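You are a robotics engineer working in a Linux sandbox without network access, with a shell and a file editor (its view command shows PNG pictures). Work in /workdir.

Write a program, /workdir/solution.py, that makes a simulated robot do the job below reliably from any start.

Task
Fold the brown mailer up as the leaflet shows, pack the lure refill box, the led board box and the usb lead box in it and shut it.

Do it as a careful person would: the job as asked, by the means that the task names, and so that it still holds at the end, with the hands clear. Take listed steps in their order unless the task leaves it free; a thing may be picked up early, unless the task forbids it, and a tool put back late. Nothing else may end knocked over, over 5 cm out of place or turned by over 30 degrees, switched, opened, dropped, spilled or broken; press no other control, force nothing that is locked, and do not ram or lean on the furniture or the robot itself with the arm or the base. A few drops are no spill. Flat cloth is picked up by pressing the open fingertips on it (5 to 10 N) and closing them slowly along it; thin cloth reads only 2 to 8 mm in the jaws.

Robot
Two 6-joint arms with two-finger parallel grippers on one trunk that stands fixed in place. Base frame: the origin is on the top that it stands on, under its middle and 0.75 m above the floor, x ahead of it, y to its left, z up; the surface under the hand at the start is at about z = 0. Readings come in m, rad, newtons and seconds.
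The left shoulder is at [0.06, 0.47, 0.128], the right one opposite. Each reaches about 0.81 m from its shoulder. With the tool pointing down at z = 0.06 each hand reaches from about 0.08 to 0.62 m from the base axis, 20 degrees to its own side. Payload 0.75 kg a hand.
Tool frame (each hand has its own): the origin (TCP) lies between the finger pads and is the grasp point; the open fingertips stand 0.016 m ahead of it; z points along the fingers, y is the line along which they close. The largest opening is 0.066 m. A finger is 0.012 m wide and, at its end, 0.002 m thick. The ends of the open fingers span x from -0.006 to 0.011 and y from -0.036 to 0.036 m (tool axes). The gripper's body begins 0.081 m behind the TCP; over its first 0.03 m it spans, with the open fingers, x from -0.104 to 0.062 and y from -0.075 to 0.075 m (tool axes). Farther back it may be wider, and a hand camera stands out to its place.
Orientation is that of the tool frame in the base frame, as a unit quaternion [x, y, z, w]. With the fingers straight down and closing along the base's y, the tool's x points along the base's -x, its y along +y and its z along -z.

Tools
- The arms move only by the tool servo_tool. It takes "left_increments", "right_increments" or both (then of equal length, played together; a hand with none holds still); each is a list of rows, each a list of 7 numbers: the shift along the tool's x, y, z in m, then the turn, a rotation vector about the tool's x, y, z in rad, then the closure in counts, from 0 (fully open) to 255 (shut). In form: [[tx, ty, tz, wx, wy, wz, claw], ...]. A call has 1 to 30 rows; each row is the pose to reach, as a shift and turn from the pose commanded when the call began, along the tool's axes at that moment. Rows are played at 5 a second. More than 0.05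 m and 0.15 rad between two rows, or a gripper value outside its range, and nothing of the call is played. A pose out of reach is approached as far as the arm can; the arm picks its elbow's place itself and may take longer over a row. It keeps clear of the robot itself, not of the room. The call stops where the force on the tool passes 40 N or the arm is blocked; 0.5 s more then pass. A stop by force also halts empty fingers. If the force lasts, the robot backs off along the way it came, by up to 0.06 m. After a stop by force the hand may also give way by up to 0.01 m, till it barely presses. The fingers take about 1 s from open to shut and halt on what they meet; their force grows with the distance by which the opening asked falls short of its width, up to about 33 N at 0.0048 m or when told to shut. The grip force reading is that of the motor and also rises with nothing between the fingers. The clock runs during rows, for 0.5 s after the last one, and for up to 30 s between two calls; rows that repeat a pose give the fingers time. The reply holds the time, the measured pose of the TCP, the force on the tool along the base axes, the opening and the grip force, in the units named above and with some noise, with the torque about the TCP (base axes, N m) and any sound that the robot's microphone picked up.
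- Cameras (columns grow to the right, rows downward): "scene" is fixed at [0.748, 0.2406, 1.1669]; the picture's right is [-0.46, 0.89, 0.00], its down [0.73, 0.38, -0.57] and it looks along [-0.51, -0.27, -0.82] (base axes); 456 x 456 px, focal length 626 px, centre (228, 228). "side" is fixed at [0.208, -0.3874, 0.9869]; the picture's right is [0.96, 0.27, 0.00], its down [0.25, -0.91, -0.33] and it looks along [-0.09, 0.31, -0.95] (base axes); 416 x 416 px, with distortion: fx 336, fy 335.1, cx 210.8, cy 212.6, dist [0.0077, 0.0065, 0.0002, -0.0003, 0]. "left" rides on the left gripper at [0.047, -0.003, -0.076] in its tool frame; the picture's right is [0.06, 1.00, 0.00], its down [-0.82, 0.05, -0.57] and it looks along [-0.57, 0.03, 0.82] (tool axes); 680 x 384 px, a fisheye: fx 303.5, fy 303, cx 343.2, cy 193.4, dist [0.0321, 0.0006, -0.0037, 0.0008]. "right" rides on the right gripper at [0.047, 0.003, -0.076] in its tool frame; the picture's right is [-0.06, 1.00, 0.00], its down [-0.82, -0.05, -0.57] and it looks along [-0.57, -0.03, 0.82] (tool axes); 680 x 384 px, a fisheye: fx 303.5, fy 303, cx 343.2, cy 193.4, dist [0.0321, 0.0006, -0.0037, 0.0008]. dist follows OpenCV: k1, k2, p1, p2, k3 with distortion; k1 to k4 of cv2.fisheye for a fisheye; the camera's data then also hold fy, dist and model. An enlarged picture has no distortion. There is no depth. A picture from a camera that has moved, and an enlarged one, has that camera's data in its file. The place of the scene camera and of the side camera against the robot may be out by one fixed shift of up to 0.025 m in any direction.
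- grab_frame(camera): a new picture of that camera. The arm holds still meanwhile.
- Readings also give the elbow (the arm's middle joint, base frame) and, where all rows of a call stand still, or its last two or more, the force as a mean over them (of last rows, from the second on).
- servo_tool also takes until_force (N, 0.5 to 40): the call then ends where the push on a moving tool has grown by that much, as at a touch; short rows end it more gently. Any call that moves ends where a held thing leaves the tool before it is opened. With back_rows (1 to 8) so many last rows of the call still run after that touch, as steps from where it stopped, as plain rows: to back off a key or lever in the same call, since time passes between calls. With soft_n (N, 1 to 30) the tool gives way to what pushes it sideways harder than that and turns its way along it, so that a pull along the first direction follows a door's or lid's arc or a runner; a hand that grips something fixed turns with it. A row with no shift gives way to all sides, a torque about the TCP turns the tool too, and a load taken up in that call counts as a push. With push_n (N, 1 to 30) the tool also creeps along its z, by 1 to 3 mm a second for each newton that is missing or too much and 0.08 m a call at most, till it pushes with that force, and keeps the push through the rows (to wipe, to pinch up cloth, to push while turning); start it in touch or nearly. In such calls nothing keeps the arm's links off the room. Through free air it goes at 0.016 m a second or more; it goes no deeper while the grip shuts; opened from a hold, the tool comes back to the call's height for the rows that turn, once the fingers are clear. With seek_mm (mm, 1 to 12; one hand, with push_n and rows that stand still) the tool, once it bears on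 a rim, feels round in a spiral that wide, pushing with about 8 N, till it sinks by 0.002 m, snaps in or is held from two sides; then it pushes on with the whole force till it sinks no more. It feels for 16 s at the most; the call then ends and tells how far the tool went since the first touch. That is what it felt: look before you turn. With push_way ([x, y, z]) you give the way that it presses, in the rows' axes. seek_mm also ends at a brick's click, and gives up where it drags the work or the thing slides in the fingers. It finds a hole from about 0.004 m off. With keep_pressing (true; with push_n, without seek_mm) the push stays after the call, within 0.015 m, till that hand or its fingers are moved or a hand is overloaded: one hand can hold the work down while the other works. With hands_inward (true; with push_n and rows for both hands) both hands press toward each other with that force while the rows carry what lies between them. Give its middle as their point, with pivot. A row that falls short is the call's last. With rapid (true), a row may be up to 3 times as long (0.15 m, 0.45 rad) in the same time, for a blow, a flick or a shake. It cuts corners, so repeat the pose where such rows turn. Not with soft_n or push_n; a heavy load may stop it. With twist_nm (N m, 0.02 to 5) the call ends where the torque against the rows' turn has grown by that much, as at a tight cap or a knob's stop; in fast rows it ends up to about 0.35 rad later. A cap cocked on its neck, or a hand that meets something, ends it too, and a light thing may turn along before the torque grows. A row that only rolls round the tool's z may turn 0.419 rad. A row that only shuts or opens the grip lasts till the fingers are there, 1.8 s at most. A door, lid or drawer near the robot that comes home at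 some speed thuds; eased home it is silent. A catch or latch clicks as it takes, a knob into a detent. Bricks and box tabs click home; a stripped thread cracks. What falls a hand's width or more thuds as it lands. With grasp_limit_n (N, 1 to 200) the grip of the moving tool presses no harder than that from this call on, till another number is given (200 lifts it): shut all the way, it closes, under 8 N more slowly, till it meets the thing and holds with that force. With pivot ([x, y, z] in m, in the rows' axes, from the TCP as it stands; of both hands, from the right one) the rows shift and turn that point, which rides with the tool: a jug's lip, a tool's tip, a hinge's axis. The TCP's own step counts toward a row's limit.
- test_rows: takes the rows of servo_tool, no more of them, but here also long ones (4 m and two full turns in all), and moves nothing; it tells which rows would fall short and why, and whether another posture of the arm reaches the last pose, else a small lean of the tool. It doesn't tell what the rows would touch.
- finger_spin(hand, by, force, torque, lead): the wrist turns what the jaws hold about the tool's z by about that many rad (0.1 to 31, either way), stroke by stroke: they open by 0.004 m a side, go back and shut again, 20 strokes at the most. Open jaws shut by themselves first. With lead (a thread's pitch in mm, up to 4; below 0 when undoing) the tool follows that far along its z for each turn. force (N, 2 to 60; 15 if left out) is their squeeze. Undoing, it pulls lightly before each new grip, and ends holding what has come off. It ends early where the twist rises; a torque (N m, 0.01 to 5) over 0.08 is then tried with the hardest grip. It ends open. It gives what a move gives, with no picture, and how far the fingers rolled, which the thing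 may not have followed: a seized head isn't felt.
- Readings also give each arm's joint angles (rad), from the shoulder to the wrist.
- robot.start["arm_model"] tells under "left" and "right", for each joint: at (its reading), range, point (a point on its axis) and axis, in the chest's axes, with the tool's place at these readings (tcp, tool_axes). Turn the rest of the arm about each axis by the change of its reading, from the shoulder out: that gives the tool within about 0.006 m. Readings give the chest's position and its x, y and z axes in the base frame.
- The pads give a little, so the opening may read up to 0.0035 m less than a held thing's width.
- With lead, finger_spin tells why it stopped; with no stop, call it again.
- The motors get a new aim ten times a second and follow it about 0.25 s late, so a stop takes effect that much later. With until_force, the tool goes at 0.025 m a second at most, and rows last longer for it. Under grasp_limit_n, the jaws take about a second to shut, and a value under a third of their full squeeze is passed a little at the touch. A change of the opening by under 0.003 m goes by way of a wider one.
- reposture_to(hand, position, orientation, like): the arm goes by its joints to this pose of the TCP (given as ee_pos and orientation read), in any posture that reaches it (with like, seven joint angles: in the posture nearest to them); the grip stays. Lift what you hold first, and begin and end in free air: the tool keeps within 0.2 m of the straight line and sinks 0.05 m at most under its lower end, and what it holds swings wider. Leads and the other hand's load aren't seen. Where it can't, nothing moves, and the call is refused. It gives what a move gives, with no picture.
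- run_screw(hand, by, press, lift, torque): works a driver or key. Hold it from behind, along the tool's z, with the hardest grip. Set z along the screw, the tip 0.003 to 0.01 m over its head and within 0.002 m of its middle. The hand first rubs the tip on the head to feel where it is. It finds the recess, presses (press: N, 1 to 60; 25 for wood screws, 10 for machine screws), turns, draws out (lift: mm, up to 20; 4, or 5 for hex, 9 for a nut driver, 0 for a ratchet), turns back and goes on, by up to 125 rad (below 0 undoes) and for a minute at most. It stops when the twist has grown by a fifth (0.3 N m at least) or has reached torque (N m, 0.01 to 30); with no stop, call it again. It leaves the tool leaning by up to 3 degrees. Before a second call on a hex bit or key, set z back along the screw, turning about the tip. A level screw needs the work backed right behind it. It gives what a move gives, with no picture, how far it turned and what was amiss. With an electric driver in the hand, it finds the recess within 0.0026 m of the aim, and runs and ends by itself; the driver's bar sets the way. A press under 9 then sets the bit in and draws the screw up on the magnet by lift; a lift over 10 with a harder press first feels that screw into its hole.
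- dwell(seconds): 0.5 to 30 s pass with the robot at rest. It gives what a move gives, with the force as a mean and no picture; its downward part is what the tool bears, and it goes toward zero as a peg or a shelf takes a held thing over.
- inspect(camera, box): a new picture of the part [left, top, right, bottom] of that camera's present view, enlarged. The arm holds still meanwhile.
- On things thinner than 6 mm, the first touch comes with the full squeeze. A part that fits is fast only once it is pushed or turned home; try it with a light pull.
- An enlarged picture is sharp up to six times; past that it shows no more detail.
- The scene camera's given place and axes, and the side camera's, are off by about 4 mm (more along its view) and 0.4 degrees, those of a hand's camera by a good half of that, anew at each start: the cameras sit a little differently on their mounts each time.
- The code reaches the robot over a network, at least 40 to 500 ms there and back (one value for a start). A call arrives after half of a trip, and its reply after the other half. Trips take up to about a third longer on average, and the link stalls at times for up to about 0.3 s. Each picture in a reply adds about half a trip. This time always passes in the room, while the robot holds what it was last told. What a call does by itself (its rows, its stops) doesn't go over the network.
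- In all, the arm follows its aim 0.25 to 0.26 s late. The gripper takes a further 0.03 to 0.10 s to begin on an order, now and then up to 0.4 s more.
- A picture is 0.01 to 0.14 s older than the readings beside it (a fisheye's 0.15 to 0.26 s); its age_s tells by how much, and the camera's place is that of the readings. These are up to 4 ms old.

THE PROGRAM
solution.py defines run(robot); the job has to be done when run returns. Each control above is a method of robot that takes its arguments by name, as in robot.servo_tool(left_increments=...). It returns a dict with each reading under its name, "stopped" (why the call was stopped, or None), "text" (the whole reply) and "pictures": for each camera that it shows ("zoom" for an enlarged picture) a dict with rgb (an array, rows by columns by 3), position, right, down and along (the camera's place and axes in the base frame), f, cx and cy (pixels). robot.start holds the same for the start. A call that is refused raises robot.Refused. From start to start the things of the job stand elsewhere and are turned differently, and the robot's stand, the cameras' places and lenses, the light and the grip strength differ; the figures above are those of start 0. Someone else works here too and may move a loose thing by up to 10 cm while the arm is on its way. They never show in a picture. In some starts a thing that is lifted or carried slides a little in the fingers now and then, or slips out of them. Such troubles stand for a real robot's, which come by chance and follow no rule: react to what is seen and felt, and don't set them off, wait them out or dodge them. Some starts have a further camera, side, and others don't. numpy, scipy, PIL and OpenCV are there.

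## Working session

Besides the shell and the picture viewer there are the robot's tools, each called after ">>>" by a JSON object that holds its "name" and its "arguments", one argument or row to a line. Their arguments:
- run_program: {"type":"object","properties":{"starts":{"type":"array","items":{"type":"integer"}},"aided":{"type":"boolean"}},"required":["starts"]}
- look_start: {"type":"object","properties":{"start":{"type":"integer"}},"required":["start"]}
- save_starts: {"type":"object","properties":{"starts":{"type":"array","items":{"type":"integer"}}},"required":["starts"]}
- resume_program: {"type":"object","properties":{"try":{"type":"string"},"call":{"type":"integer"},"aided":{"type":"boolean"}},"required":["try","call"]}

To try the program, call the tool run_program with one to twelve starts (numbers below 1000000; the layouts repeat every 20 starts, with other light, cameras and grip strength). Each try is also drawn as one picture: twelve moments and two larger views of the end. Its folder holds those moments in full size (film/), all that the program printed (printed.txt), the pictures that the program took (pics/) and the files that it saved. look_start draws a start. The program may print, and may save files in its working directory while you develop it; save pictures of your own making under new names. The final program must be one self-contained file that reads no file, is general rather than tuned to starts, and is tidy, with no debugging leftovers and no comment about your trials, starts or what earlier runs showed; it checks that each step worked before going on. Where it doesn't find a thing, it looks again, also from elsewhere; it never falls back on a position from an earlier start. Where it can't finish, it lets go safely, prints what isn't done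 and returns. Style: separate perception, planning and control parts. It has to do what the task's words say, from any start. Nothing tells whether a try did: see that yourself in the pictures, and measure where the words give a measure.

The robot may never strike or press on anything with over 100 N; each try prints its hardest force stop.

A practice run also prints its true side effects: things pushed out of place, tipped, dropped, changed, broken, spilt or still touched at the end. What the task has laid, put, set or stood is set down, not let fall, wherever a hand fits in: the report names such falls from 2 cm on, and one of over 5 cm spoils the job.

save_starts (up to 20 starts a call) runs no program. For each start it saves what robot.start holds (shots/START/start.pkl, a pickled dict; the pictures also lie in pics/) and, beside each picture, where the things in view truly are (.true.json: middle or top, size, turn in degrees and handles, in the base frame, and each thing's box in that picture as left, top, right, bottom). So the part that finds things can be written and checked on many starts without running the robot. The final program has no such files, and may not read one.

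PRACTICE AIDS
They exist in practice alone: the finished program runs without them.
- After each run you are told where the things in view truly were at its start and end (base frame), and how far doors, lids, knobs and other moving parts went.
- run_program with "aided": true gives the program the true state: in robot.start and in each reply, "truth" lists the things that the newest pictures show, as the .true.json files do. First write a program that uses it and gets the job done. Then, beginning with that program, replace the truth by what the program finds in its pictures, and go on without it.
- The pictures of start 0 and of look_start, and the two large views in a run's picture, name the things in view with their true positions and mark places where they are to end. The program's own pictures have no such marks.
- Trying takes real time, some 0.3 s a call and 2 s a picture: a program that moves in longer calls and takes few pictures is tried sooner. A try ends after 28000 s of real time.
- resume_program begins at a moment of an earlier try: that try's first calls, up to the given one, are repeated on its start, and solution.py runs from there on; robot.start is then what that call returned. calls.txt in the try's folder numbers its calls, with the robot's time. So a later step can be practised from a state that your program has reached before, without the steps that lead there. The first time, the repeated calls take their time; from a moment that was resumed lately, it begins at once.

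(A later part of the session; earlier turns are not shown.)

```bash
cd /workdir; cat src/g_*.py src/h_*.py
```

```text
RAISED = vec(0, -0.6, 1.6, 0, 2.05, 0)
CREDIBLE = 0.7


class Bench:
    """Moves the arms about safely and looks at things; holds what is known of the scene.

    mailer is the mailer as it should be now, and seen as it was last measured.
    """

    def __init__(self, robot):
        self.robot, self.driver = robot, Driver(robot)
        self.arms = self.driver.arms
        self.calibration, self.room, self.mailer, self.seen = Calibration(), None, None, None
        self.firsts = {name: View(picture, name, self.arms[name].read_q if name in SHOULDERS else None)
                       for name, picture in robot.start["pictures"].items()}
        self.fixed = [name for name in self.firsts if name not in SHOULDERS]
        self.first_hands = [arm.tool[:3, 3] for arm in self.arms.values()]
        self.rng = np.random.default_rng(1)

    @property
    def chains(self):
        return {side: arm.chain for side, arm in self.arms.items()}

    @property
    def shape(self):
        return Shape(self.mailer.folds)

    @property
    def card(self):
        return card_points(self.mailer.frames())

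    # ---- Travelling ----

    def surroundings(self, side, other_at=None):
        other = self.arms[OTHER[side]]
        q, opening = other_at or (other.q, other.opening)
        return Surroundings(self.arms[side].chain, self.room, self.card, Body(other.chain, q[None], opening))

    def routes(self, goals, order, clearance):
        """Waypoints for the arms if they go to their goals (posture and opening) in this order, or None."""
        ways = {}
        for side in order:
            arm, (goal, opening) = self.arms[side], goals[side]
            around = self.surroundings(side, goals[OTHER[side]] if ways else None)
            ways[side] = around.route(arm.wanted, goal, max(opening, arm.grip), clearance)
            if ways[side] is None:
                return None
        return ways

    def travel(self, goals, clearances=(25, 8)):
        """Bring one arm or both to their goals; tells whether there was a way."""
        options = itertools.product(clearances, itertools.permutations(goals))
        ways = next(filter(None, (self.routes(goals, order, clearance) for clearance, order in options)), None)
        for side, waypoints in (ways or {}).items():
            if not self.driver.swing(side, waypoints, goals[side][1]):
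                self.back_off(side)
                return False
        return ways is not None

    def back_off(self, side, opening=None):
        """Draw a hand back along its fingers and a little up."""
        arm = self.arms[side]
        tool, opening = arm.tool, arm.opening if opening is None else opening
        drawn = nudged(tool, vec(*(10 * Z - 45 * tool[:3, 2]), 0, 0, 0))
        self.driver.follow(side, [Key(tool, opening), Key(drawn if joint_room(arm.chain.joints(drawn)) > -0.1 else tool, opening)])

    def parked(self, side):
        """The arm drawn up high, with its camera toward the mailer."""
        way = self.mailer.place[:3, 3] - SHOULDERS[side]
        return RAISED + vec(np.arctan2(way[1], way[0]), 0, 0, 0, 0, 0)

    def park(self, *sides):
        for _ in range(3):
            goals = {side: (self.parked(side), self.arms[side].grip) for side in sides
                     if np.abs(self.arms[side].wanted - self.parked(side)).max() > 0.3}
            if not goals or self.travel(goals):
                return
            for side in goals:
                self.back_off(side)
        raise Trouble("an arm finds no way out")

    # ---- Looking ----

    def pixels(self, source, points):
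        """Where the points would now lie in a camera's whole picture, and that picture's size."""
        whole = self.firsts[source]
        camera = whole.pose
        if source in SHOULDERS:
            camera = self.arms[source].tool @ inverse(Chain(source).tool(whole.read_q)) @ whole.read_pose
        return whole.project(points, camera), vec(*whole.size)

    def shoot(self, source, points=None):
        """A view from a camera; enlarged round the points, if any are given and they leave room for that."""
        pixels, size = self.pixels(source, np.zeros((1, 3)) if points is None else points)
        low, high = pixels.min(0), pixels.max(0)
        half = max(0.56 * (high - low).max(), 40)
        if points is None or half > 0.55 * size.min():
            picture = self.robot.grab_frame(camera=source)["pictures"][source]
        else:
            half = min(half, size.min() / 2)
            middle = np.clip((low + high) / 2, half, size - half)
            box = [int(v) for v in (*(middle - half), *(middle + half))]
            picture = self.robot.inspect(camera=source, box=box)["pictures"]["zoom"]
        view = View(picture, source, self.arms[source].read_q if source in SHOULDERS else None)
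        view.pose = self.calibration.camera(view)
        view.hide_robot([(arm.chain, arm.q, arm.opening) for arm in self.arms.values()], source)
        return view

    def glance(self, sources, *creases):
        """Measure the mailer with these cameras as the arms stand; tells whether it and the creases were made out."""
        sight = measure([self.shoot(source, self.card) for source in sources], self.mailer, self.seen)
        if sight.share < CREDIBLE or sight.doubtful(creases):
            return False
        self.mailer = self.seen = sight.mailer
        return True

    def observe(self, *creases):
        """Measure the mailer with the arms out of the way, and from elsewhere till the creases are certain."""
        self.park(*SHOULDERS)
        views = [self.shoot(source, self.card) for source in ("scene", *SHOULDERS)]
        for attempt in range(5):
            sight = measure(views, self.mailer, self.seen)
            if sight.share < CREDIBLE:
                found = relocate(views, self.mailer)
                sight = max(sight, measure(views, found, self.seen.moved(found.place)), key=lambda sight: sight.share)
            if sight.share >= CREDIBLE:
                self.mailer = sight.mailer
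                if not sight.doubtful(creases) or attempt >= 2:
                    self.seen = self.mailer
                    return
            points = self.card[CARD_PANELS == NAMES.index((sight.doubtful(creases) or ["floor"])[0])]
            views.append(self.peer(points, [view.pose[:3, 3] for view in views], self.card))
        raise Trouble("the mailer cannot be made out")

    def peer(self, points, eyes, framed):
        """A hand camera's view of the points, from a free place that shows them and is far from the eyes used so far."""
        options = []
        for side, chain in self.chains.items():
            q = viewpoints(chain, points.mean(0), (260, 380), (0, 60), 300, self.rng)[:25]
            for posture in q[self.surroundings(side).gaps(q, OPEN) > 50] if len(q) else ():
                eye = apply(chain.tool(posture), CAMERA_AT)
                shown = np.mean(first_hit(self.mailer.frames(), eye, points)[1] > 0.98)
                options.append((shown * min(cdist([eye], eyes).min(), 250), side, posture))
        for _, side, posture in sorted(options, key=lambda option: -option[0])[:4]:
            if self.travel({side: (posture, OPEN)}, (25,)):
                view = self.shoot(side, framed)
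                self.park(side)
                return view
        raise Trouble("no hand can get a better look")

    # ---- Getting to know the scene ----

    def survey(self):
        """Draw the arms up, find blank, board and leaflet, and calibrate arms and cameras against the blank."""
        for side, arm in self.arms.items():
            self.driver.swing(side, [np.append(arm.q[0], RAISED[1:])], OPEN)
        for _ in range(3):
            views = [self.shoot(source) for source in self.fixed]
            self.mailer = self.seen = Mailer(self.search(views, find_blank, "the mailer's blank"))
            for side in SHOULDERS:
                self.driver.swing(side, [self.parked(side)], OPEN)
                views.append(self.shoot(side))
            self.furnish(views)
            if self.calibrate():
                for view in views:
                    view.pose = self.calibration.camera(view)
                return self.furnish(views)
        raise Trouble("the cameras cannot be calibrated against the blank")

    def search(self, views, finder, what):
        """The place of a thing; while the views don't show it, the raised hands look round and add more."""
        for waist, side in [*itertools.product((0, 0.9, -0.9, 1.9, -1.9), SHOULDERS), (None, None)]:
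            found = finder(views)
            if found.score > (0.6 if side else 0.4):
                return found.place
            if side:
                inward = -np.sign(SHOULDERS[side][1])
                self.driver.swing(side, [np.append(np.clip(inward + waist, -2.15, 2.15), RAISED[1:])], OPEN)
                views.append(self.shoot(side))
        raise Trouble(f"{what} is not to be found")

    def furnish(self, views):
        board = self.search(views, functools.partial(find_board, blank=self.mailer), "the board")
        leaflet = self.search(views, functools.partial(find_leaflet, blank=self.mailer), "the leaflet")
        self.room = Room(self.mailer.place, board, leaflet, self.first_hands)

    def calibrate(self):
        """Look at the flat blank from many postures; tells whether all went well and the blank lay still."""
        def use(view):
            self.calibration.sight(view, self.mailer)
            self.mailer = self.seen = self.calibration.solve(self.mailer)
            for name, arm in self.arms.items():
                arm.chain = Chain(name, self.calibration.errors[name])

        self.calibration = Calibration()
        for source in self.fixed:
            use(self.shoot(source, self.card))
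        for side, arm in self.arms.items():
            visited = []
            while self.calibration.count(side) < 7 and len(visited) < self.calibration.count(side) + 5:
                visited.append(self.fresh_viewpoint(side, visited))
                if self.travel({side: (visited[-1], OPEN)}, (25,)):
                    use(self.shoot(side))
            self.park(side)
        before = self.mailer
        return min(map(self.calibration.count, SHOULDERS)) == 7 and self.glance(self.fixed) and before.offset(self.mailer) < 5

    def fresh_viewpoint(self, side, visited):
        """A free posture that shows the blank and differs most from the visited ones."""
        chain, around = self.arms[side].chain, self.surroundings(side)
        targets = apply(self.mailer.place, self.rng.uniform((-70, -20, 0), (70, 110, 0), (3000, 3)))
        farthest = 300 if visited else 380
        q = viewpoints(chain, targets, (farthest - 110, farthest), (0, 55), len(targets), self.rng)
        scale = vec(3, 2, 2, 1.5, 1.5, 0.7)
        novelty = cdist(q * scale, np.array(visited) * scale).min(1) if visited else -np.abs(q - self.parked(side)).sum(1)
        for candidate in q[np.argsort(-np.minimum(novelty, 2.2) - 0.2 * self.rng.random(len(q)))]:
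            if around.gaps(candidate[None], OPEN)[0] > 55:
                return candidate
        raise Trouble(f"the {side} hand cannot get a look at the blank")


# ======================================================================================
# The job
# ======================================================================================

COMFORTABLE = 2.0


class Job(Bench):
    """Plans each move, plays it, and looks whether it worked."""

    def prepare(self, moves):
        """One of the moves and a plan for it; where all are awkward or impossible, the mailer is slid first."""
        for slid in range(6):
            best, steps = None, []
            for move in moves:
                steps.append(move.step(self.shape))
                plan = steps[-1].choose(self.chains, self.room, self.mailer.place)
                if plan and plan.cost < COMFORTABLE + 0.5 * slid:
                    return move, plan
                if plan and (best is None or plan.cost < best[1].cost):
                    best = move, plan
            if slid == 5 or self.shape.degrees("front") < 40:
                break
            slides = Slides(self.shape, self.mailer.place, self.chains, self.room)
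            way = next(filter(None, (slides.toward(step, best[1].cost - 0.4 if best else np.inf) for step in steps)), None)
            if way is None:
                break
            self.slide(*way)
        if best is None:
            raise Trouble(f"the arms cannot get at the mailer to {' '.join(map(str, moves[0].name))}")
        return best

    def hover(self, *choices):
        """Bring the hands to where their strokes begin and look; tells whether the mailer is still as planned for."""
        planned = self.mailer
        goals = {choice.side: (choice.joints[0], choice.strokes.openings[0]) for choice in choices}
        self.park(*(SHOULDERS.keys() - goals.keys()))
        if not self.travel(goals, (25,)):
            self.park(*goals)
            if not self.travel(goals):
                self.observe()
                return False
        if not self.glance(goals) and not self.glance([*goals, *self.fixed]):
            self.observe()
            if planned.offset(self.mailer) > 12 or not self.travel(goals):
                return False
        return planned.offset(self.mailer) < 12

    def play(self, choice, *legs, stride=9.0, **options):
        keys = choice.keys(self.mailer.place, *legs)
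        return not keys or self.driver.follow(choice.side, keys, stride, **options)

    def set_on(self, choice):
        """From hovering to the first touch."""
        return self.play(choice, "hover", "near", hold=1) and self.play(choice, "set", hold=1)

    def let_go(self, hold):
        self.driver.follow(hold.side, hold.keys(self.mailer.place, "hover", "near")[::-1])

    def slide(self, grip, places):
        """Pinch the front wall and slide the mailer through the places."""
        if not self.hover(grip):
            return
        if self.set_on(grip) and self.play(grip, "grip", hold=3, grasp_limit_n=200) and 0.3 < self.arms[grip.side].opening < 8:
            keys = [grip.keys(pose(p=Z) @ place, "grip")[0] for place in places]
            self.driver.follow(grip.side, keys, 16)
            reached = min(zip(keys, places), key=lambda pair: np.abs(difference(pair[0].tool, self.arms[grip.side].tool)) @ vec(1, 1, 1, 100, 100, 100))
            self.mailer, self.seen = self.mailer.moved(reached[1]), self.seen.moved(reached[1])
        self.play(grip, "open", "leave")
        self.check([grip.side], "front")

    def check(self, sides, crease):
        if not self.glance([*sides, "scene"], crease):
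            self.observe(crease)

    def stroke(self, work, hold):
        """Play a stroke, with the other hand holding the mailer if need be; tells whether nothing stopped it."""
        strokes = work.strokes
        if not ((hold is None or self.set_on(hold)) and self.set_on(work)
                and self.play(work, "grip", hold=3, grasp_limit_n=strokes.grip)
                and self.play(work, "fold", hold=2, grasp_limit_n=strokes.grip)):
            return False
        if work.keys(self.mailer.place, "finish"):
            self.let_go(hold)
            self.mailer, hold = Mailer(self.mailer.place, strokes.shape_after("fold").folds), self.park(hold.side)
            if not self.play(work, "finish", stride=6, hold=4):
                return False
        if strokes.wait:
            self.robot.dwell(seconds=strokes.wait)
        self.play(work, "back", "open", "leave")
        if hold:
            self.let_go(hold)
        return True

    def carry_out(self, moves):
        """Make one of the moves and measure what came of it; gives the move."""
        for _ in range(4):
            move, (_, work, hold) = self.prepare(moves)
            choices = [work] if hold is None else [hold, work]
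            if not self.hover(*choices):
                continue
            if not self.stroke(work, hold):
                for choice in choices[::-1]:
                    self.back_off(choice.side, min(self.arms[choice.side].opening + 10, OPEN))
            self.mailer = Mailer(self.mailer.place, work.strokes.shape_after("leave").folds)
            self.check([choice.side for choice in choices], move.crease)
            return move
        raise Trouble("the hands cannot get to the mailer")

    def work_off(self, due):
        """Make moves till none is due."""
        tries = Counter()
        while moves := due(self.shape, tries):
            if tries[moves[0].name] >= 9:
                raise Trouble(f"it does not work to {' '.join(map(str, moves[0].name))}")
            tries[self.carry_out(moves).name] += 1
```

```bash
cd /workdir; cat src/d_*.py
```

```text
# ======================================================================================
# Perception
# ======================================================================================

class View:
    """One picture with its lens and the pose that its camera is believed to have."""

    def __init__(self, picture, source=None, read_q=None):
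        self.source, self.read_q = source, read_q
        self.rgb = picture["rgb"].astype(np.float32)
        self.focal = vec(picture["f"], picture.get("fy", picture["f"]))
        self.centre = vec(picture["cx"], picture["cy"]) - 0.5
        self.dist = picture.get("dist")
        self.fisheye = picture.get("model") == "fisheye"
        u, _, vt = np.linalg.svd(np.column_stack([picture[k] for k in ("right", "down", "along")]))
        self.pose = self.read_pose = pose(u @ vt, 1000 * np.asarray(picture["position"]))
        self.size = self.rgb.shape[1::-1]
        smooth = cv2.GaussianBlur(self.rgb, (0, 0), 0.8) + 8
        self.light = np.log(smooth.mean(2))
        self.brown = np.log(smooth[..., 0] / smooth[..., 2])
        self.green = np.log(smooth[..., 1] / np.sqrt(smooth[..., 0] * smooth[..., 2]))
        self.usable = cv2.erode((smooth.max(2) > 22).astype(np.uint8), np.ones((5, 5)))

    def project(self, points, camera=None):
        p = apply(inverse(self.pose if camera is None else camera), points)
        if self.fisheye:
            r = np.hypot(p[..., 0], p[..., 1]) + 1e-9
            t = np.arctan2(r, p[..., 2])
            scale = t * np.polyval([*self.dist[::-1], 1], t * t) / r
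        else:
            scale = 1 / np.maximum(p[..., 2], 1)
            if self.dist is not None:
                r2 = (p[..., 0] ** 2 + p[..., 1] ** 2) * scale ** 2
                scale = scale * (1 + self.dist[0] * r2 + self.dist[1] * r2 * r2)
        return self.centre + self.focal * p[..., :2] * scale[..., None]

    def rays(self, pixels):
        m = (np.asarray(pixels, float) - self.centre) / self.focal
        r = np.linalg.norm(m, axis=-1, keepdims=True) + 1e-9
        t = r
        for _ in range(4 if self.dist is not None else 0):
            t = r / np.polyval([*self.dist[:4 if self.fisheye else 2][::-1], 1], t * t)
        t = t if self.fisheye else np.arctan(t)
        return np.concatenate([m / r * np.sin(t), np.cos(t)], -1) @ self.pose[:3, :3].T

    def hide_robot(self, arms, own=None, border=4):
        """Mark what the robot covers. arms holds a chain, joint angles and opening for each arm."""
        columns, rows = (np.arange(0, n, 4) + 1.5 for n in self.size)
        rays, eye = self.rays(np.stack(np.meshgrid(columns, rows), -1)), self.pose[:3, 3]
        covered = np.zeros(rays.shape[:2], bool)
        balls = [(POLE_LOW + share * (POLE_HIGH - POLE_LOW), POLE_RADIUS + 5) for share in np.linspace(0, 1, 36)]
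        balls += [(25 * Z, FOOT_RADIUS + 6), (60 * Z, FOOT_RADIUS), (POLE_HIGH, 110)]
        for chain, q, opening in arms:
            balls += [(SHOULDERS[chain.side] * vec(1, 1, 0.6), BASE_RADIUS + 15)]
            balls += list(zip(chain.spheres(q), ARM_RADII)) * (chain.side != own)
            T = chain.tool(q)
            pieces = slice(0, len(FINGERS) + 1 if chain.side == own else None)
            for normals, offsets in zip(PIECE_NORMALS[pieces] @ T[:3, :3].T, piece_offsets(opening)):
                slope = rays @ normals.T
                t = (offsets - normals @ (eye - T[:3, 3])) / (slope + 1e-12)
                covered |= np.where(slope < 0, t, 0).max(-1).clip(0) < np.where(slope > 0, t, np.inf).min(-1)
        for centre, radius in balls:
            reach = np.linalg.norm(centre - eye)
            covered |= rays @ (centre - eye) > np.sqrt(max(reach ** 2 - radius ** 2, 0))
        covered = cv2.resize(covered.astype(np.uint8), self.size, interpolation=cv2.INTER_NEAREST)
        self.usable &= 1 - cv2.dilate(covered, np.ones((2 * border + 1,) * 2))

    @staticmethod
    def sample(layer, pixels, outside=0):
        grid = pixels.reshape(-1, pixels.shape[-2], 2).astype(np.float32)
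        return cv2.remap(layer, grid, None, cv2.INTER_LINEAR, borderValue=outside).reshape(pixels.shape[:-1])


Edges = namedtuple("Edges", "panel point outward crease")


def make_edges(spacing=5.0):
    """Points along the cut edges and creases of the blank, and round its four slots."""
    rows = []

    def trace(index, a, b, outward):
        count = max(1, int(np.linalg.norm(b - a) / spacing))
        for share in (np.arange(count) + 0.5) / count:
            p = a + share * (b - a)
            joined = [i for i, other in enumerate(PANELS.values()) if other.beyond(p + 0.3 * outward) < 0]
            name = NAMES[index]
            notch = name == "front" and abs(p[0]) < 14 and p[1] < -100
            tab = name[0] == "inner" and abs(p[0]) > INNER_END - 1 and 16 < abs(p[1]) < 43
            if not notch and not tab:
                rows.append((index, vec(*p, CARD / 2), vec(*outward, 0), bool(joined)))

    for index, panel in enumerate(PANELS.values()):
        for a, b, outward in zip(panel.outline, np.roll(panel.outline, -1, 0), panel.normals):
            trace(index, a, b, outward)
    return Edges(*map(np.array, zip(*rows)))


EDGES = make_edges()


def first_hit(frames, eye, targets):
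    """Which panel each ray from the eye through a target meets first, and at what share of the way."""
    share = np.full(len(targets), np.inf)
    which = np.full(len(targets), -1)
    for index, name in enumerate(NAMES):
        back = inverse(frames[name])
        origin, ways = apply(back, eye), (targets - eye) @ back[:3, :3].T
        t = (CARD / 2 - origin[2]) / (ways[:, 2] + 1e-12)
        hit = (t > 0) & (t < share) & (PANELS[name].beyond(origin[:2] + t[:, None] * ways[:, :2]) < 0)
        share[hit], which[hit] = t[hit], index
    return which, share


Outline = namedtuple("Outline", "panel flat pixels across bare weight")


def outline_in(view, frames):
    """The edge points that should show in this view: against the surroundings (bare) or against other card.

    Gives their panels, their places in the blank, their pixels, the outward normals in the picture,
    and weights that tell how surely each would be seen.
    """
    T = np.array([frames[name] for name in NAMES])
    R, eye = T[EDGES.panel, :3, :3], view.pose[:3, 3]
    points = np.einsum("nij,nj->ni", R, EDGES.point) + T[EDGES.panel, :3, 3]
    outward, normal = np.einsum("nij,nj->ni", R, EDGES.outward), R[:, :, 2]
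    tangent = np.cross(outward, normal)
    away = unit(np.cross(tangent, points - eye))
    away *= np.sign(np.sum(away * outward, 1))[:, None]
    rim = np.sign(np.sum(away * normal, 1))[:, None] * CARD / 2
    points = points + rim * normal
    own, beside, beyond = first_hit(frames, eye, np.vstack([points + gap * away for gap in (-5, 0.8, 4)]))[0].reshape(3, -1)
    faces = scaled(np.sign(np.sum((eye - T[:, :3, 3]) * T[:, :3, 2], 1)), T[:, :3, 2])
    bare = (beside < 0) & (beyond < 0)
    shaded = (own == EDGES.panel) & (beyond >= 0) & (np.sum(faces[own] * faces[beyond], 1) < 0.8)
    pixels = view.project(points)
    along = view.project(points + tangent) - pixels
    weight = np.where(bare, 1, np.where(EDGES.crease, 0.15, 0.5)) * np.clip(np.linalg.norm(along, axis=1), 0.2, 1.5)
    across = unit(np.column_stack([along[:, 1], -along[:, 0]]))
    across *= np.sign(np.sum(across * (view.project(points + away) - pixels), 1))[:, None]
    keep = (bare | shaded) & (view.sample(view.usable, pixels[None])[0] > 0)
    return Outline(*(part[keep] for part in (EDGES.panel, EDGES.point + rim * Z, pixels, across, bare, weight)))


def find_steps(view, outline, reach):
    """Along each normal, the offset and height of the likeliest step: off the card, or to card of another shade."""
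    offsets = np.arange(-reach - 3, reach + 3.1, 0.5)
    line = outline.pixels[:, None] + offsets[:, None] * outline.across[:, None]
    brown, light = (ndimage.gaussian_filter1d(view.sample(layer, line, np.nan), 2.0, axis=1, order=1) * 6.5
                    for layer in (view.brown, view.light))
    step = np.where(outline.bare[:, None], -brown, 0.7 * np.abs(light) - np.abs(brown))
    clear = ndimage.minimum_filter1d(view.sample(view.usable, line), 9, axis=1) > 0
    step = np.where(clear & np.isfinite(step), step, 0)[:, 5:-5]
    offsets = offsets[5:-5]
    peak = np.zeros_like(step, bool)
    peak[:, 1:-1] = (step[:, 1:-1] >= step[:, :-2]) & (step[:, 1:-1] > step[:, 2:])
    peak[:, 1:-1] &= (step[:, :-2] > 0) & (step[:, 2:] > 0)
    best = np.argmax(np.where(peak, np.minimum(step, 0.25), 0) * np.exp(-0.5 * (offsets / reach) ** 2), 1)
    best = np.clip(best, 1, len(offsets) - 2)
    rows = np.arange(len(best))
    before, at, after = step[rows, best - 1], step[rows, best], step[rows, best + 1]
    fine = 0.25 * (before - after) / np.minimum(before - 2 * at + after, -1e-9)
    return offsets[best] + np.clip(fine, -0.25, 0.25), np.where(peak[rows, best], at, 0)


class Fit(namedtuple("Fit", "x covariance met due")):
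    """Parameters and their covariance; for each panel, how much of its edges was met and how much was due."""

    @property
    def share(self):
        return self.met.sum() / max(self.due.sum(), 1)

    @property
    def merit(self):
        return self.met.sum() - 0.5 * self.due.sum()


def fit_outline(views, unpack, spread, reaches, start):
    """Find the parameters for which the mailer's edges lie on those in the views.

    unpack turns parameters into a Mailer and one camera pose per view; spread is their prior deviation from zero.
    """
    x = start.copy()

    def misses(params):
        mailer, cameras = unpack(params)
        T = np.array(list(mailer.frames().values()))
        return np.concatenate([
            np.sum((view.project(np.einsum("nij,nj->ni", T[seen.panel, :3, :3], seen.flat) + T[seen.panel, :3, 3], camera)
                    - seen.pixels) * seen.across, 1) / (slack * np.where(seen.bare, 1, 1.8))
            for view, camera, seen, slack in zip(views, cameras, matches, slacks)])

    for reach in reaches:
        mailer, cameras = unpack(x)
        frames, matches, due = mailer.frames(), [], []
        for view, camera in zip(views, cameras):
            view.pose = camera
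            outline = outline_in(view, frames)
            offset, height = find_steps(view, outline, reach) if len(outline.panel) else (np.zeros(0),) * 2
            seen = outline._replace(pixels=outline.pixels + offset[:, None] * outline.across)
            matches.append(Outline(*(part[height > 0.06] for part in seen)))
            due.append(outline)
        slacks = [max(1, 0.7 * view.focal[0] / np.linalg.norm(view.pose[:3, 3] - mailer.place[:3, 3])) for view in views]
        miss = misses(x)
        J = np.column_stack([(misses(x + d) - miss) / 1e-3 for d in np.diag(1e-3 * spread)])
        step = np.zeros(len(x))
        for scale in np.geomspace(reach, max(reach / 4, 0.8), 5):
            weight = 1 / (1 + ((miss + J @ step) / scale) ** 2) ** 2 / max(reach / 3, 1.0) ** 2
            information = J.T @ (weight[:, None] * J) + np.eye(len(x))
            step = -np.linalg.solve(information, J.T @ (weight * miss) + x / spread)
        x = x + step * spread

    def tally(outlines, counted):
        panels, weights = np.hstack([(outline.panel, outline.weight) for outline in outlines])
        return np.bincount(panels.astype(int), weights * counted, len(NAMES))

    return Fit(x, np.linalg.inv(information) * np.outer(spread, spread), tally(matches, np.abs(miss + J @ step) < 1.5), tally(due, 1))


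def agreement(views, mailer, cameras, blur):
    """A quick measure of how well the mailer's silhouette parts card from other things, to within so many pixels."""
    frames, total = mailer.frames(), 0
    for view, camera in zip(views, cameras):
        view.pose = camera
        outline = outline_in(view, frames)
        if outline.bare.any():
            sides = (outline.pixels[:, None] + blur * vec(-0.8, -0.3, 0.3, 0.8)[:, None] * outline.across[:, None])[outline.bare]
            steps = view.sample(view.brown, sides) @ vec(1, 1, -1, -1) / 2
            total += np.sum((np.clip(steps, -0.25, 0.25) - 0.03) * view.sample(view.usable, sides).min(1))
    return total


def fit_best(views, unpack, spread, starts, reach, enough=lambda fit: fit.share > 0.85):
    """The best of fit_outline from these starts; ends early with one that is good enough."""
    best = None
    for start in starts:
        fit = fit_outline(views, unpack, spread, [*np.geomspace(reach, 3, 5), 2.5], start)
        best = fit if best is None or fit.merit > best.merit else best
        if enough(best):
            break
    for view, camera in zip(views, unpack(best.x)[1]):
        view.pose = camera
    return best


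def likely_starts(views, unpack, spread, count, reach):
    """Zero, and then the likeliest few of many draws from the prior."""
    yield 0 * spread
    draws = np.random.default_rng(0).normal(0, spread, (count, len(spread)))
    yield from sorted(draws, key=lambda x: -agreement(views, *unpack(x), reach))[:3]


class Sight(namedtuple("Sight", "mailer share doubts")):
    def doubtful(self, creases):
        return [name for name in creases if self.doubts[name] > 9]


def measure(views, expected, before):
    """Fit the mailer's place and folds to the views; it is as expected, as it was before, or somewhere between.

    The doubts tell for each crease by how many degrees its angle may be off.
    """
    angles, earlier = (vec(*(mailer.folds[name] for name in CREASES)) for mailer in (expected, before))
    back = inverse(expected.place) @ before.place
    change = np.concatenate([back[:2, 3], [heading(back)], earlier - angles, np.zeros(2 * len(views))])
    spread = np.concatenate([[5, 5, 0.03], 0.003 + 0.02 * np.minimum(10 * np.abs(angles), 1 + np.abs(angles)), np.full(2 * len(views), 0.002)])
    spread += np.minimum(0.3 * np.abs(change), 3 * spread + 0.2)
    cameras, cuts = [view.pose for view in views], [3, 3 + len(CREASES)]

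    def unpack(x):
        shift, bends, pans = np.split(x, cuts)
        return (Mailer(expected.place @ planar(*shift), zip(CREASES, angles + bends)),
                [camera @ pose(turn([*pan, 0])) for camera, pan in zip(cameras, pans.reshape(-1, 2))])

    def missed(fit):
        return (fit.met < 0.45 * fit.due - 4)[1:]

    def search(starts):
        return fit_best(views, unpack, spread, starts, 18, lambda fit: fit.share > 0.75 and not missed(fit).any())

    fit = search([share * change for share in (0, 0.4, 1)[:3 if change.any() else 1]])
    for crease in np.flatnonzero(missed(fit))[:2] if fit.share > 0.6 else ():
        spread[3 + crease] = 0.4
        fit = search([fit.x + rad(angle) * np.eye(len(spread))[3 + crease] for angle in (0, 20, -20, 42, -42)])
    deviations = np.degrees(np.sqrt(np.split(np.diag(fit.covariance), cuts)[1]))
    mailer = unpack(fit.x)[0]
    mailer = mailer.folded({name: 0.0 for name, angle in mailer.folds.items() if abs(angle) < rad(2.5)})
    return Sight(mailer, fit.share, dict(zip(CREASES, np.where(missed(fit), 90, 3 * deviations))))


# ---- Calibration of arms and cameras against the flat blank ----

Sighting = namedtuple("Sighting", "source read_q read_pose relative weights")
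TIP_CORNERS = np.array([(7.6, -33.3, TIP), (7.6, 33.3, TIP)])
FIXED_SPREAD = vec(12, 12, 12, .006, .006, .006)
SIGHTING_NOISE = vec(.4, .4, .4, .0012, .0012, .0012)


def find_tips(view, mount):
    """The pixels of the far corners of the open fingertips in a hand camera's view."""
    found = []
    for expected, inward in zip(view.project(TIP_CORNERS, mount), (1, -1)):
        window = expected + np.stack(np.meshgrid(*[np.arange(-22, 22, 0.25)] * 2), -1)
        grey = view.sample(view.rgb.mean(2), window)
        finger = np.percentile(grey, 6)
        level = min((finger + np.percentile(grey, 65)) / 2, 1.5 * finger + 15)
        _, regions = cv2.connectedComponents((grey < level).astype(np.uint8))
        dark = window[regions == np.bincount(regions[grey <= finger]).argmax()]
        found.append(dark[np.argsort(dark @ vec(inward, -1))[-6:]].mean(0))
    return np.array(found)


class Calibration:
    """The errors of both arms and of the fixed cameras, as far as the sightings tell them."""

    SPREADS = {"left": Chain.SPREAD, "right": Chain.SPREAD, "scene": FIXED_SPREAD, "side": FIXED_SPREAD}

    def __init__(self):
        self.errors = {source: 0 * spread for source, spread in self.SPREADS.items()}
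        self.sightings = []
        self.lenses, self.tips = {}, {side: [] for side in SHOULDERS}

    def camera(self, shot, errors=None):
        errors = (errors or self.errors)[shot.source]
        if shot.source in SHOULDERS:
            return Chain(shot.source, errors).camera(shot.read_q, shot.read_pose)
        return nudged(shot.read_pose, errors)

    def count(self, source):
        return sum(sighting.source == source for sighting in self.sightings)

    def sight(self, view, blank):
        """Fit one view of the flat blank and keep what it tells; gives the fit."""
        guess, rough = self.camera(view), self.count(view.source) < 3
        spread = vec(10, 10, 10, .07, .07, .07) * (1 if rough else 0.5)
        if view.source in SHOULDERS:
            reach, mount = 30, inverse(Chain(view.source).tool(view.read_q)) @ view.read_pose
            self.lenses[view.source] = view, mount
            self.tips[view.source].append(find_tips(view, mount))
        else:
            reach, spread = 16, vec(12, 12, 12, .012, .012, .012)

        def unpack(x):
            return blank, [nudged(guess, x)]

        fit = fit_best([view], unpack, spread, likely_starts([view], unpack, spread, 200 if rough else 40, reach), reach)
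        if fit.share > 0.7 and fit.met.sum() > 50:
            weights = np.linalg.cholesky(np.linalg.inv(fit.covariance + np.diag(SIGHTING_NOISE ** 2))).T
            self.sightings.append(Sighting(view.source, view.read_q, view.read_pose, inverse(blank.place) @ view.pose, weights))
        return fit

    def solve(self, blank):
        """Adjust all errors and the blank's place to the sightings; gives the blank."""
        spread = np.concatenate([*self.SPREADS.values(), [20, 20, 0.05]])
        cuts = np.cumsum([len(s) for s in self.SPREADS.values()])

        def unpack(z):
            *errors, (x, y, yaw) = np.split(z * spread, cuts)
            return dict(zip(self.SPREADS, errors)), nudged(blank.place, vec(x, y, 0, 0, 0, yaw))

        def misses(z):
            errors, place = unpack(z)
            blanks = [s.weights @ difference(self.camera(s, errors), place @ s.relative) for s in self.sightings]
            tips = [2 * (view.project(TIP_CORNERS, nudged(mount, errors[side][12:])) - np.median(self.tips[side], 0)).ravel()
                    for side, (view, mount) in self.lenses.items()]
            return np.concatenate([z, *blanks, *tips])

        start = np.concatenate([*self.errors.values(), np.zeros(3)]) / spread
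        self.errors, place = unpack(optimize.least_squares(misses, start, loss="soft_l1", f_scale=3, max_nfev=8).x)
        return blank.moved(place)


# ---- The things on the table, found by pairs of spots that differ in a known way ----

Pattern = namedtuple("Pattern", "layer high low facing", defaults=(Z,))
Parcel = namedtuple("Parcel", "name size tint")
Found = namedtuple("Found", "score place")

BOARD_SIZE, LEAFLET_SIZE, LEAFLET_RUN = vec(130, 280, 12), vec(420, 193, 265), 134.0
PARCELS = [Parcel("lure refill box", vec(75, 46, 16), vec(-0.25, 0.97)),
           Parcel("led board box", vec(70, 50, 16), vec(-0.65, -0.76)),
           Parcel("usb lead box", vec(80, 42, 17), vec(-0.99, 0.12))]


def contrast(view, pattern, places):
    """For each place, from -1 to 1, how much the pattern's high spots exceed its low spots in the view."""
    layer = np.where(view.usable > 0, pattern.layer(view), np.nan).astype(np.float32)
    spots, scores = np.vstack([pattern.high, pattern.low]).astype(np.float32), []
    for part in np.array_split(places.astype(np.float32), len(places) // 2000 + 1):
        points = (part[:, :3, :3].reshape(-1, 3) @ spots.T).reshape(len(part), 3, -1).swapaxes(1, 2) + part[:, None, :3, 3]
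        high, low = np.split(view.sample(layer, view.project(points), np.nan), 2, 1)
        scores.append(np.nansum(np.clip((high - low) / 0.22, -1, 1) - 0.4, 1) / (0.6 * len(pattern.high)))
    faced = np.sum(places[:, :3, :3] @ pattern.facing * unit(view.pose[:3, 3] - places[:, :3, 3]), 1) > 0.15
    return np.maximum(np.concatenate(scores), 0) * faced


def place_grid(xs, ys, degrees):
    x, y, yaw = (grid.ravel() for grid in np.meshgrid(xs, ys, rad(degrees)))
    return stack_poses(spin(2, yaw), np.column_stack([x, y, 0 * x]))


def best_place(views, pattern_for, places, stride, swivel):
    """The place, among these and near the best of them, at which the views show the pattern best."""
    patterns, rng = [pattern_for(view) for view in views], np.random.default_rng(0)
    for kept, share in ((40, 0.5), (12, 0.3), (8, 0.15), (8, 0)):
        scores = sum(contrast(view, pattern, places) for view, pattern in zip(views, patterns) if len(pattern.high))
        best = np.argsort(-scores)[:kept]
        if not share:
            steps = [difference(places[best[0]], place) for place in places[best]]
            return Found(scores[best[0]], nudged(places[best[0]], np.median(steps, 0)))
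        x, y, yaw = rng.normal(0, share, (3, 40, 1)) * (np.arange(40) > 0)[:, None]
        places = (places[best] @ stack_poses(spin(2, yaw * rad(swivel)), stride * np.stack([x, y, 0 * x], -1))).reshape(-1, 4, 4)


def rim_spots(half, gap, height, count):
    """Spots that lie so far outside a rectangle (inside if negative), so many to a side."""
    shares = (np.arange(count) + 0.5) / count * 2 - 1
    return np.array([(*spot, height) for s in (-1, 1) for share in shares
                     for spot in ((s * (half[0] + gap), share * half[1]), (share * half[0], s * (half[1] + gap)))])


def beyond_blank(xy):
    return np.min([panel.beyond(xy) for panel in PANELS.values()], 0)


def find_blank(views):
    outside = EDGES.point + 16 * EDGES.outward
    rim = np.flatnonzero(beyond_blank(outside[:, :2]) > 12)[::7]
    pattern = Pattern(lambda view: view.brown, (EDGES.point - 14 * EDGES.outward)[rim], outside[rim])
    places = place_grid(np.arange(-100, 500, 22), np.arange(-400, 401, 22), np.arange(0, 360, 7.5))
    return best_place(views, lambda view: pattern, places, 22, 7.5)


def relocate(views, mailer):
    """The mailer, folded as it is, moved to where in the neighbourhood its silhouette shows best."""
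    frames = mailer.frames()

    def silhouette(view):
        outline, eye = outline_in(view, frames), view.pose[:3, 3]
        rim = np.flatnonzero(outline.bare)[::5]
        reach = np.linalg.norm(mailer.place[:3, 3] - eye)
        depths = vec(*(np.linalg.norm(apply(frames[NAMES[outline.panel[i]]], outline.flat[i]) - eye) for i in rim))
        spots = [eye + scaled(depths, view.rays((outline.pixels + gap * view.focal / reach * outline.across)[rim])) for gap in (-10, 10)]
        return Pattern(lambda view: view.brown, *(apply(inverse(mailer.place), side) for side in spots))

    places = mailer.place @ place_grid(*[np.arange(-120, 121, 15)] * 2, np.arange(-42, 43, 7))
    return mailer.moved(best_place(views, silhouette, places, 15, 7).place)


def find_board(views, blank):
    """The spares board is browner than the table round it and than the boxes along its middle."""
    half, top = BOARD_SIZE[:2] / 2, BOARD_SIZE[2]
    boxes = np.array([(0, y, top + 16) for y in (-88, 0, 88) for _ in (-1, 1)])
    between = np.array([(x, y, top) for y in (-88, 0, 88) for x in (-54, 54)])
    pattern = Pattern(lambda view: view.brown, np.vstack([rim_spots(half - 8, -2, top, 4), between, between]),
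                      np.vstack([rim_spots(half - 8, 26, 3, 4), boxes - 8 * Y, boxes + 8 * Y]))
    places = place_grid(np.arange(-200, 600, 14), np.arange(-500, 501, 14), np.arange(0, 180, 7.5))
    places = places[beyond_blank(apply(inverse(blank.place), places[:, :3, 3])[:, :2]) > 50]
    return best_place(views, lambda view: pattern, places, 14, 7.5)


def find_leaflet(views, blank):
    """The leaflet's pictures are darker and browner than the paper round them; it is turned toward the blank."""
    slope = unit(vec(0, LEAFLET_RUN, LEAFLET_SIZE[2]))
    pictures = [(u, 40, 76, 42) for u in (-100, 100)] * 2 + [(u, 130, 54, 44) for u in (-150, -50, 50)]
    pictures += [(u, 218, 50, 44) for u in (-150, -50, 50, 150)]
    spots = [[(u, h), (u + du, max(h + dh, 3))] for u, h, wide, high in pictures for du, dh in ((-wide, 0), (wide, 0), (0, high), (0, -high))]
    spots += [[(50, 130), (u, 130)] for u in (130, 170)]
    ink, paper = np.moveaxis(np.array(spots) @ np.array([X, slope]) - LEAFLET_SIZE[1] / 2 * Y, 1, 0)
    pattern = Pattern(lambda view: 0.7 * view.brown - 0.4 * view.light, ink, paper, np.cross(X, slope))
    places = place_grid(np.arange(-650, 850, 22), np.arange(-750, 751, 22), np.arange(0, 360, 7.5))
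    way = blank.place[:3, 3] - places[:, :3, 3]
    apart = np.linalg.norm(way, axis=1)
    places = places[(apart > 200) & (apart < 750) & (np.sum(way * places[:, :3, 1], 1) < -0.6 * apart)]
    return best_place(views, lambda view: pattern, places, 22, 7.5)


def find_parcel(views, parcel, near, reach, height):
    """A small box that stands at this height within reach of a spot: first by its colour, then by its rim."""
    half, top = parcel.size[:2] / 2, height + parcel.size[2]

    def colour(view):
        tint = np.dstack([view.brown - np.median(view.brown), 2 * (view.green - np.median(view.green))])
        return np.clip(tint @ parcel.tint - 1.5 * np.abs(tint @ (parcel.tint[::-1] * (1, -1))), 0, 0.25)

    def printed(view):
        tint = np.hypot(np.minimum(view.brown - np.median(view.brown), 0), 2 * (view.green - np.median(view.green)))
        return np.maximum(ramp(tint, 0.12, 0.4), ramp(view.light - np.median(view.light) - view.brown.clip(0), 0.1, 0.4)) * 0.22

    def rim(view):
        shifts = [(apply(inverse(rough.place), view.pose[:3, 3]) - top * Z) * vec(1, 1, 0)] * 2
        outside = np.vstack([rim_spots(half - 3, gap, top, 5) for gap in (4.5, 6, 8, 11)])
        outside[:, 2] -= parcel.size[2] * (np.sum(np.sign(outside) * (np.abs(outside) > (*half, np.inf)) * shifts[0], 1) > 0)
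        return Pattern(printed, np.vstack([rim_spots(half - 3, gap, top, 5) for gap in (1.5, 0, -2, -5)]), outside)

    blob = Pattern(colour, rim_spots(vec(6, 6), 4, top, 3), rim_spots(vec(30, 30), 20, top, 3))
    offsets = np.arange(-reach, reach + 1, 8.0)
    rough = best_place(views, lambda view: blob, place_grid(near[0] + offsets, near[1] + offsets, [0]), 8, 0)
    whole = Pattern(printed, np.vstack([rim_spots(half - 5, gap, top, 4) for gap in (0, -8)]),
                    np.vstack([rim_spots(half, gap, top - 8, 4) for gap in (7, 13)]))
    offsets = np.arange(-24, 25, 4.0)
    placed = best_place(views, lambda view: whole, rough.place @ place_grid(offsets, offsets, np.arange(0, 180, 7.5)), 4, 7.5)
    rough, seen = placed, rough.score
    fine = best_place(views, rim, rough.place @ place_grid(*[np.arange(-6, 7, 2.0)] * 2, np.arange(-9, 10, 3)), 2, 3)
    return Found(min(seen, fine.score), fine.place)
```

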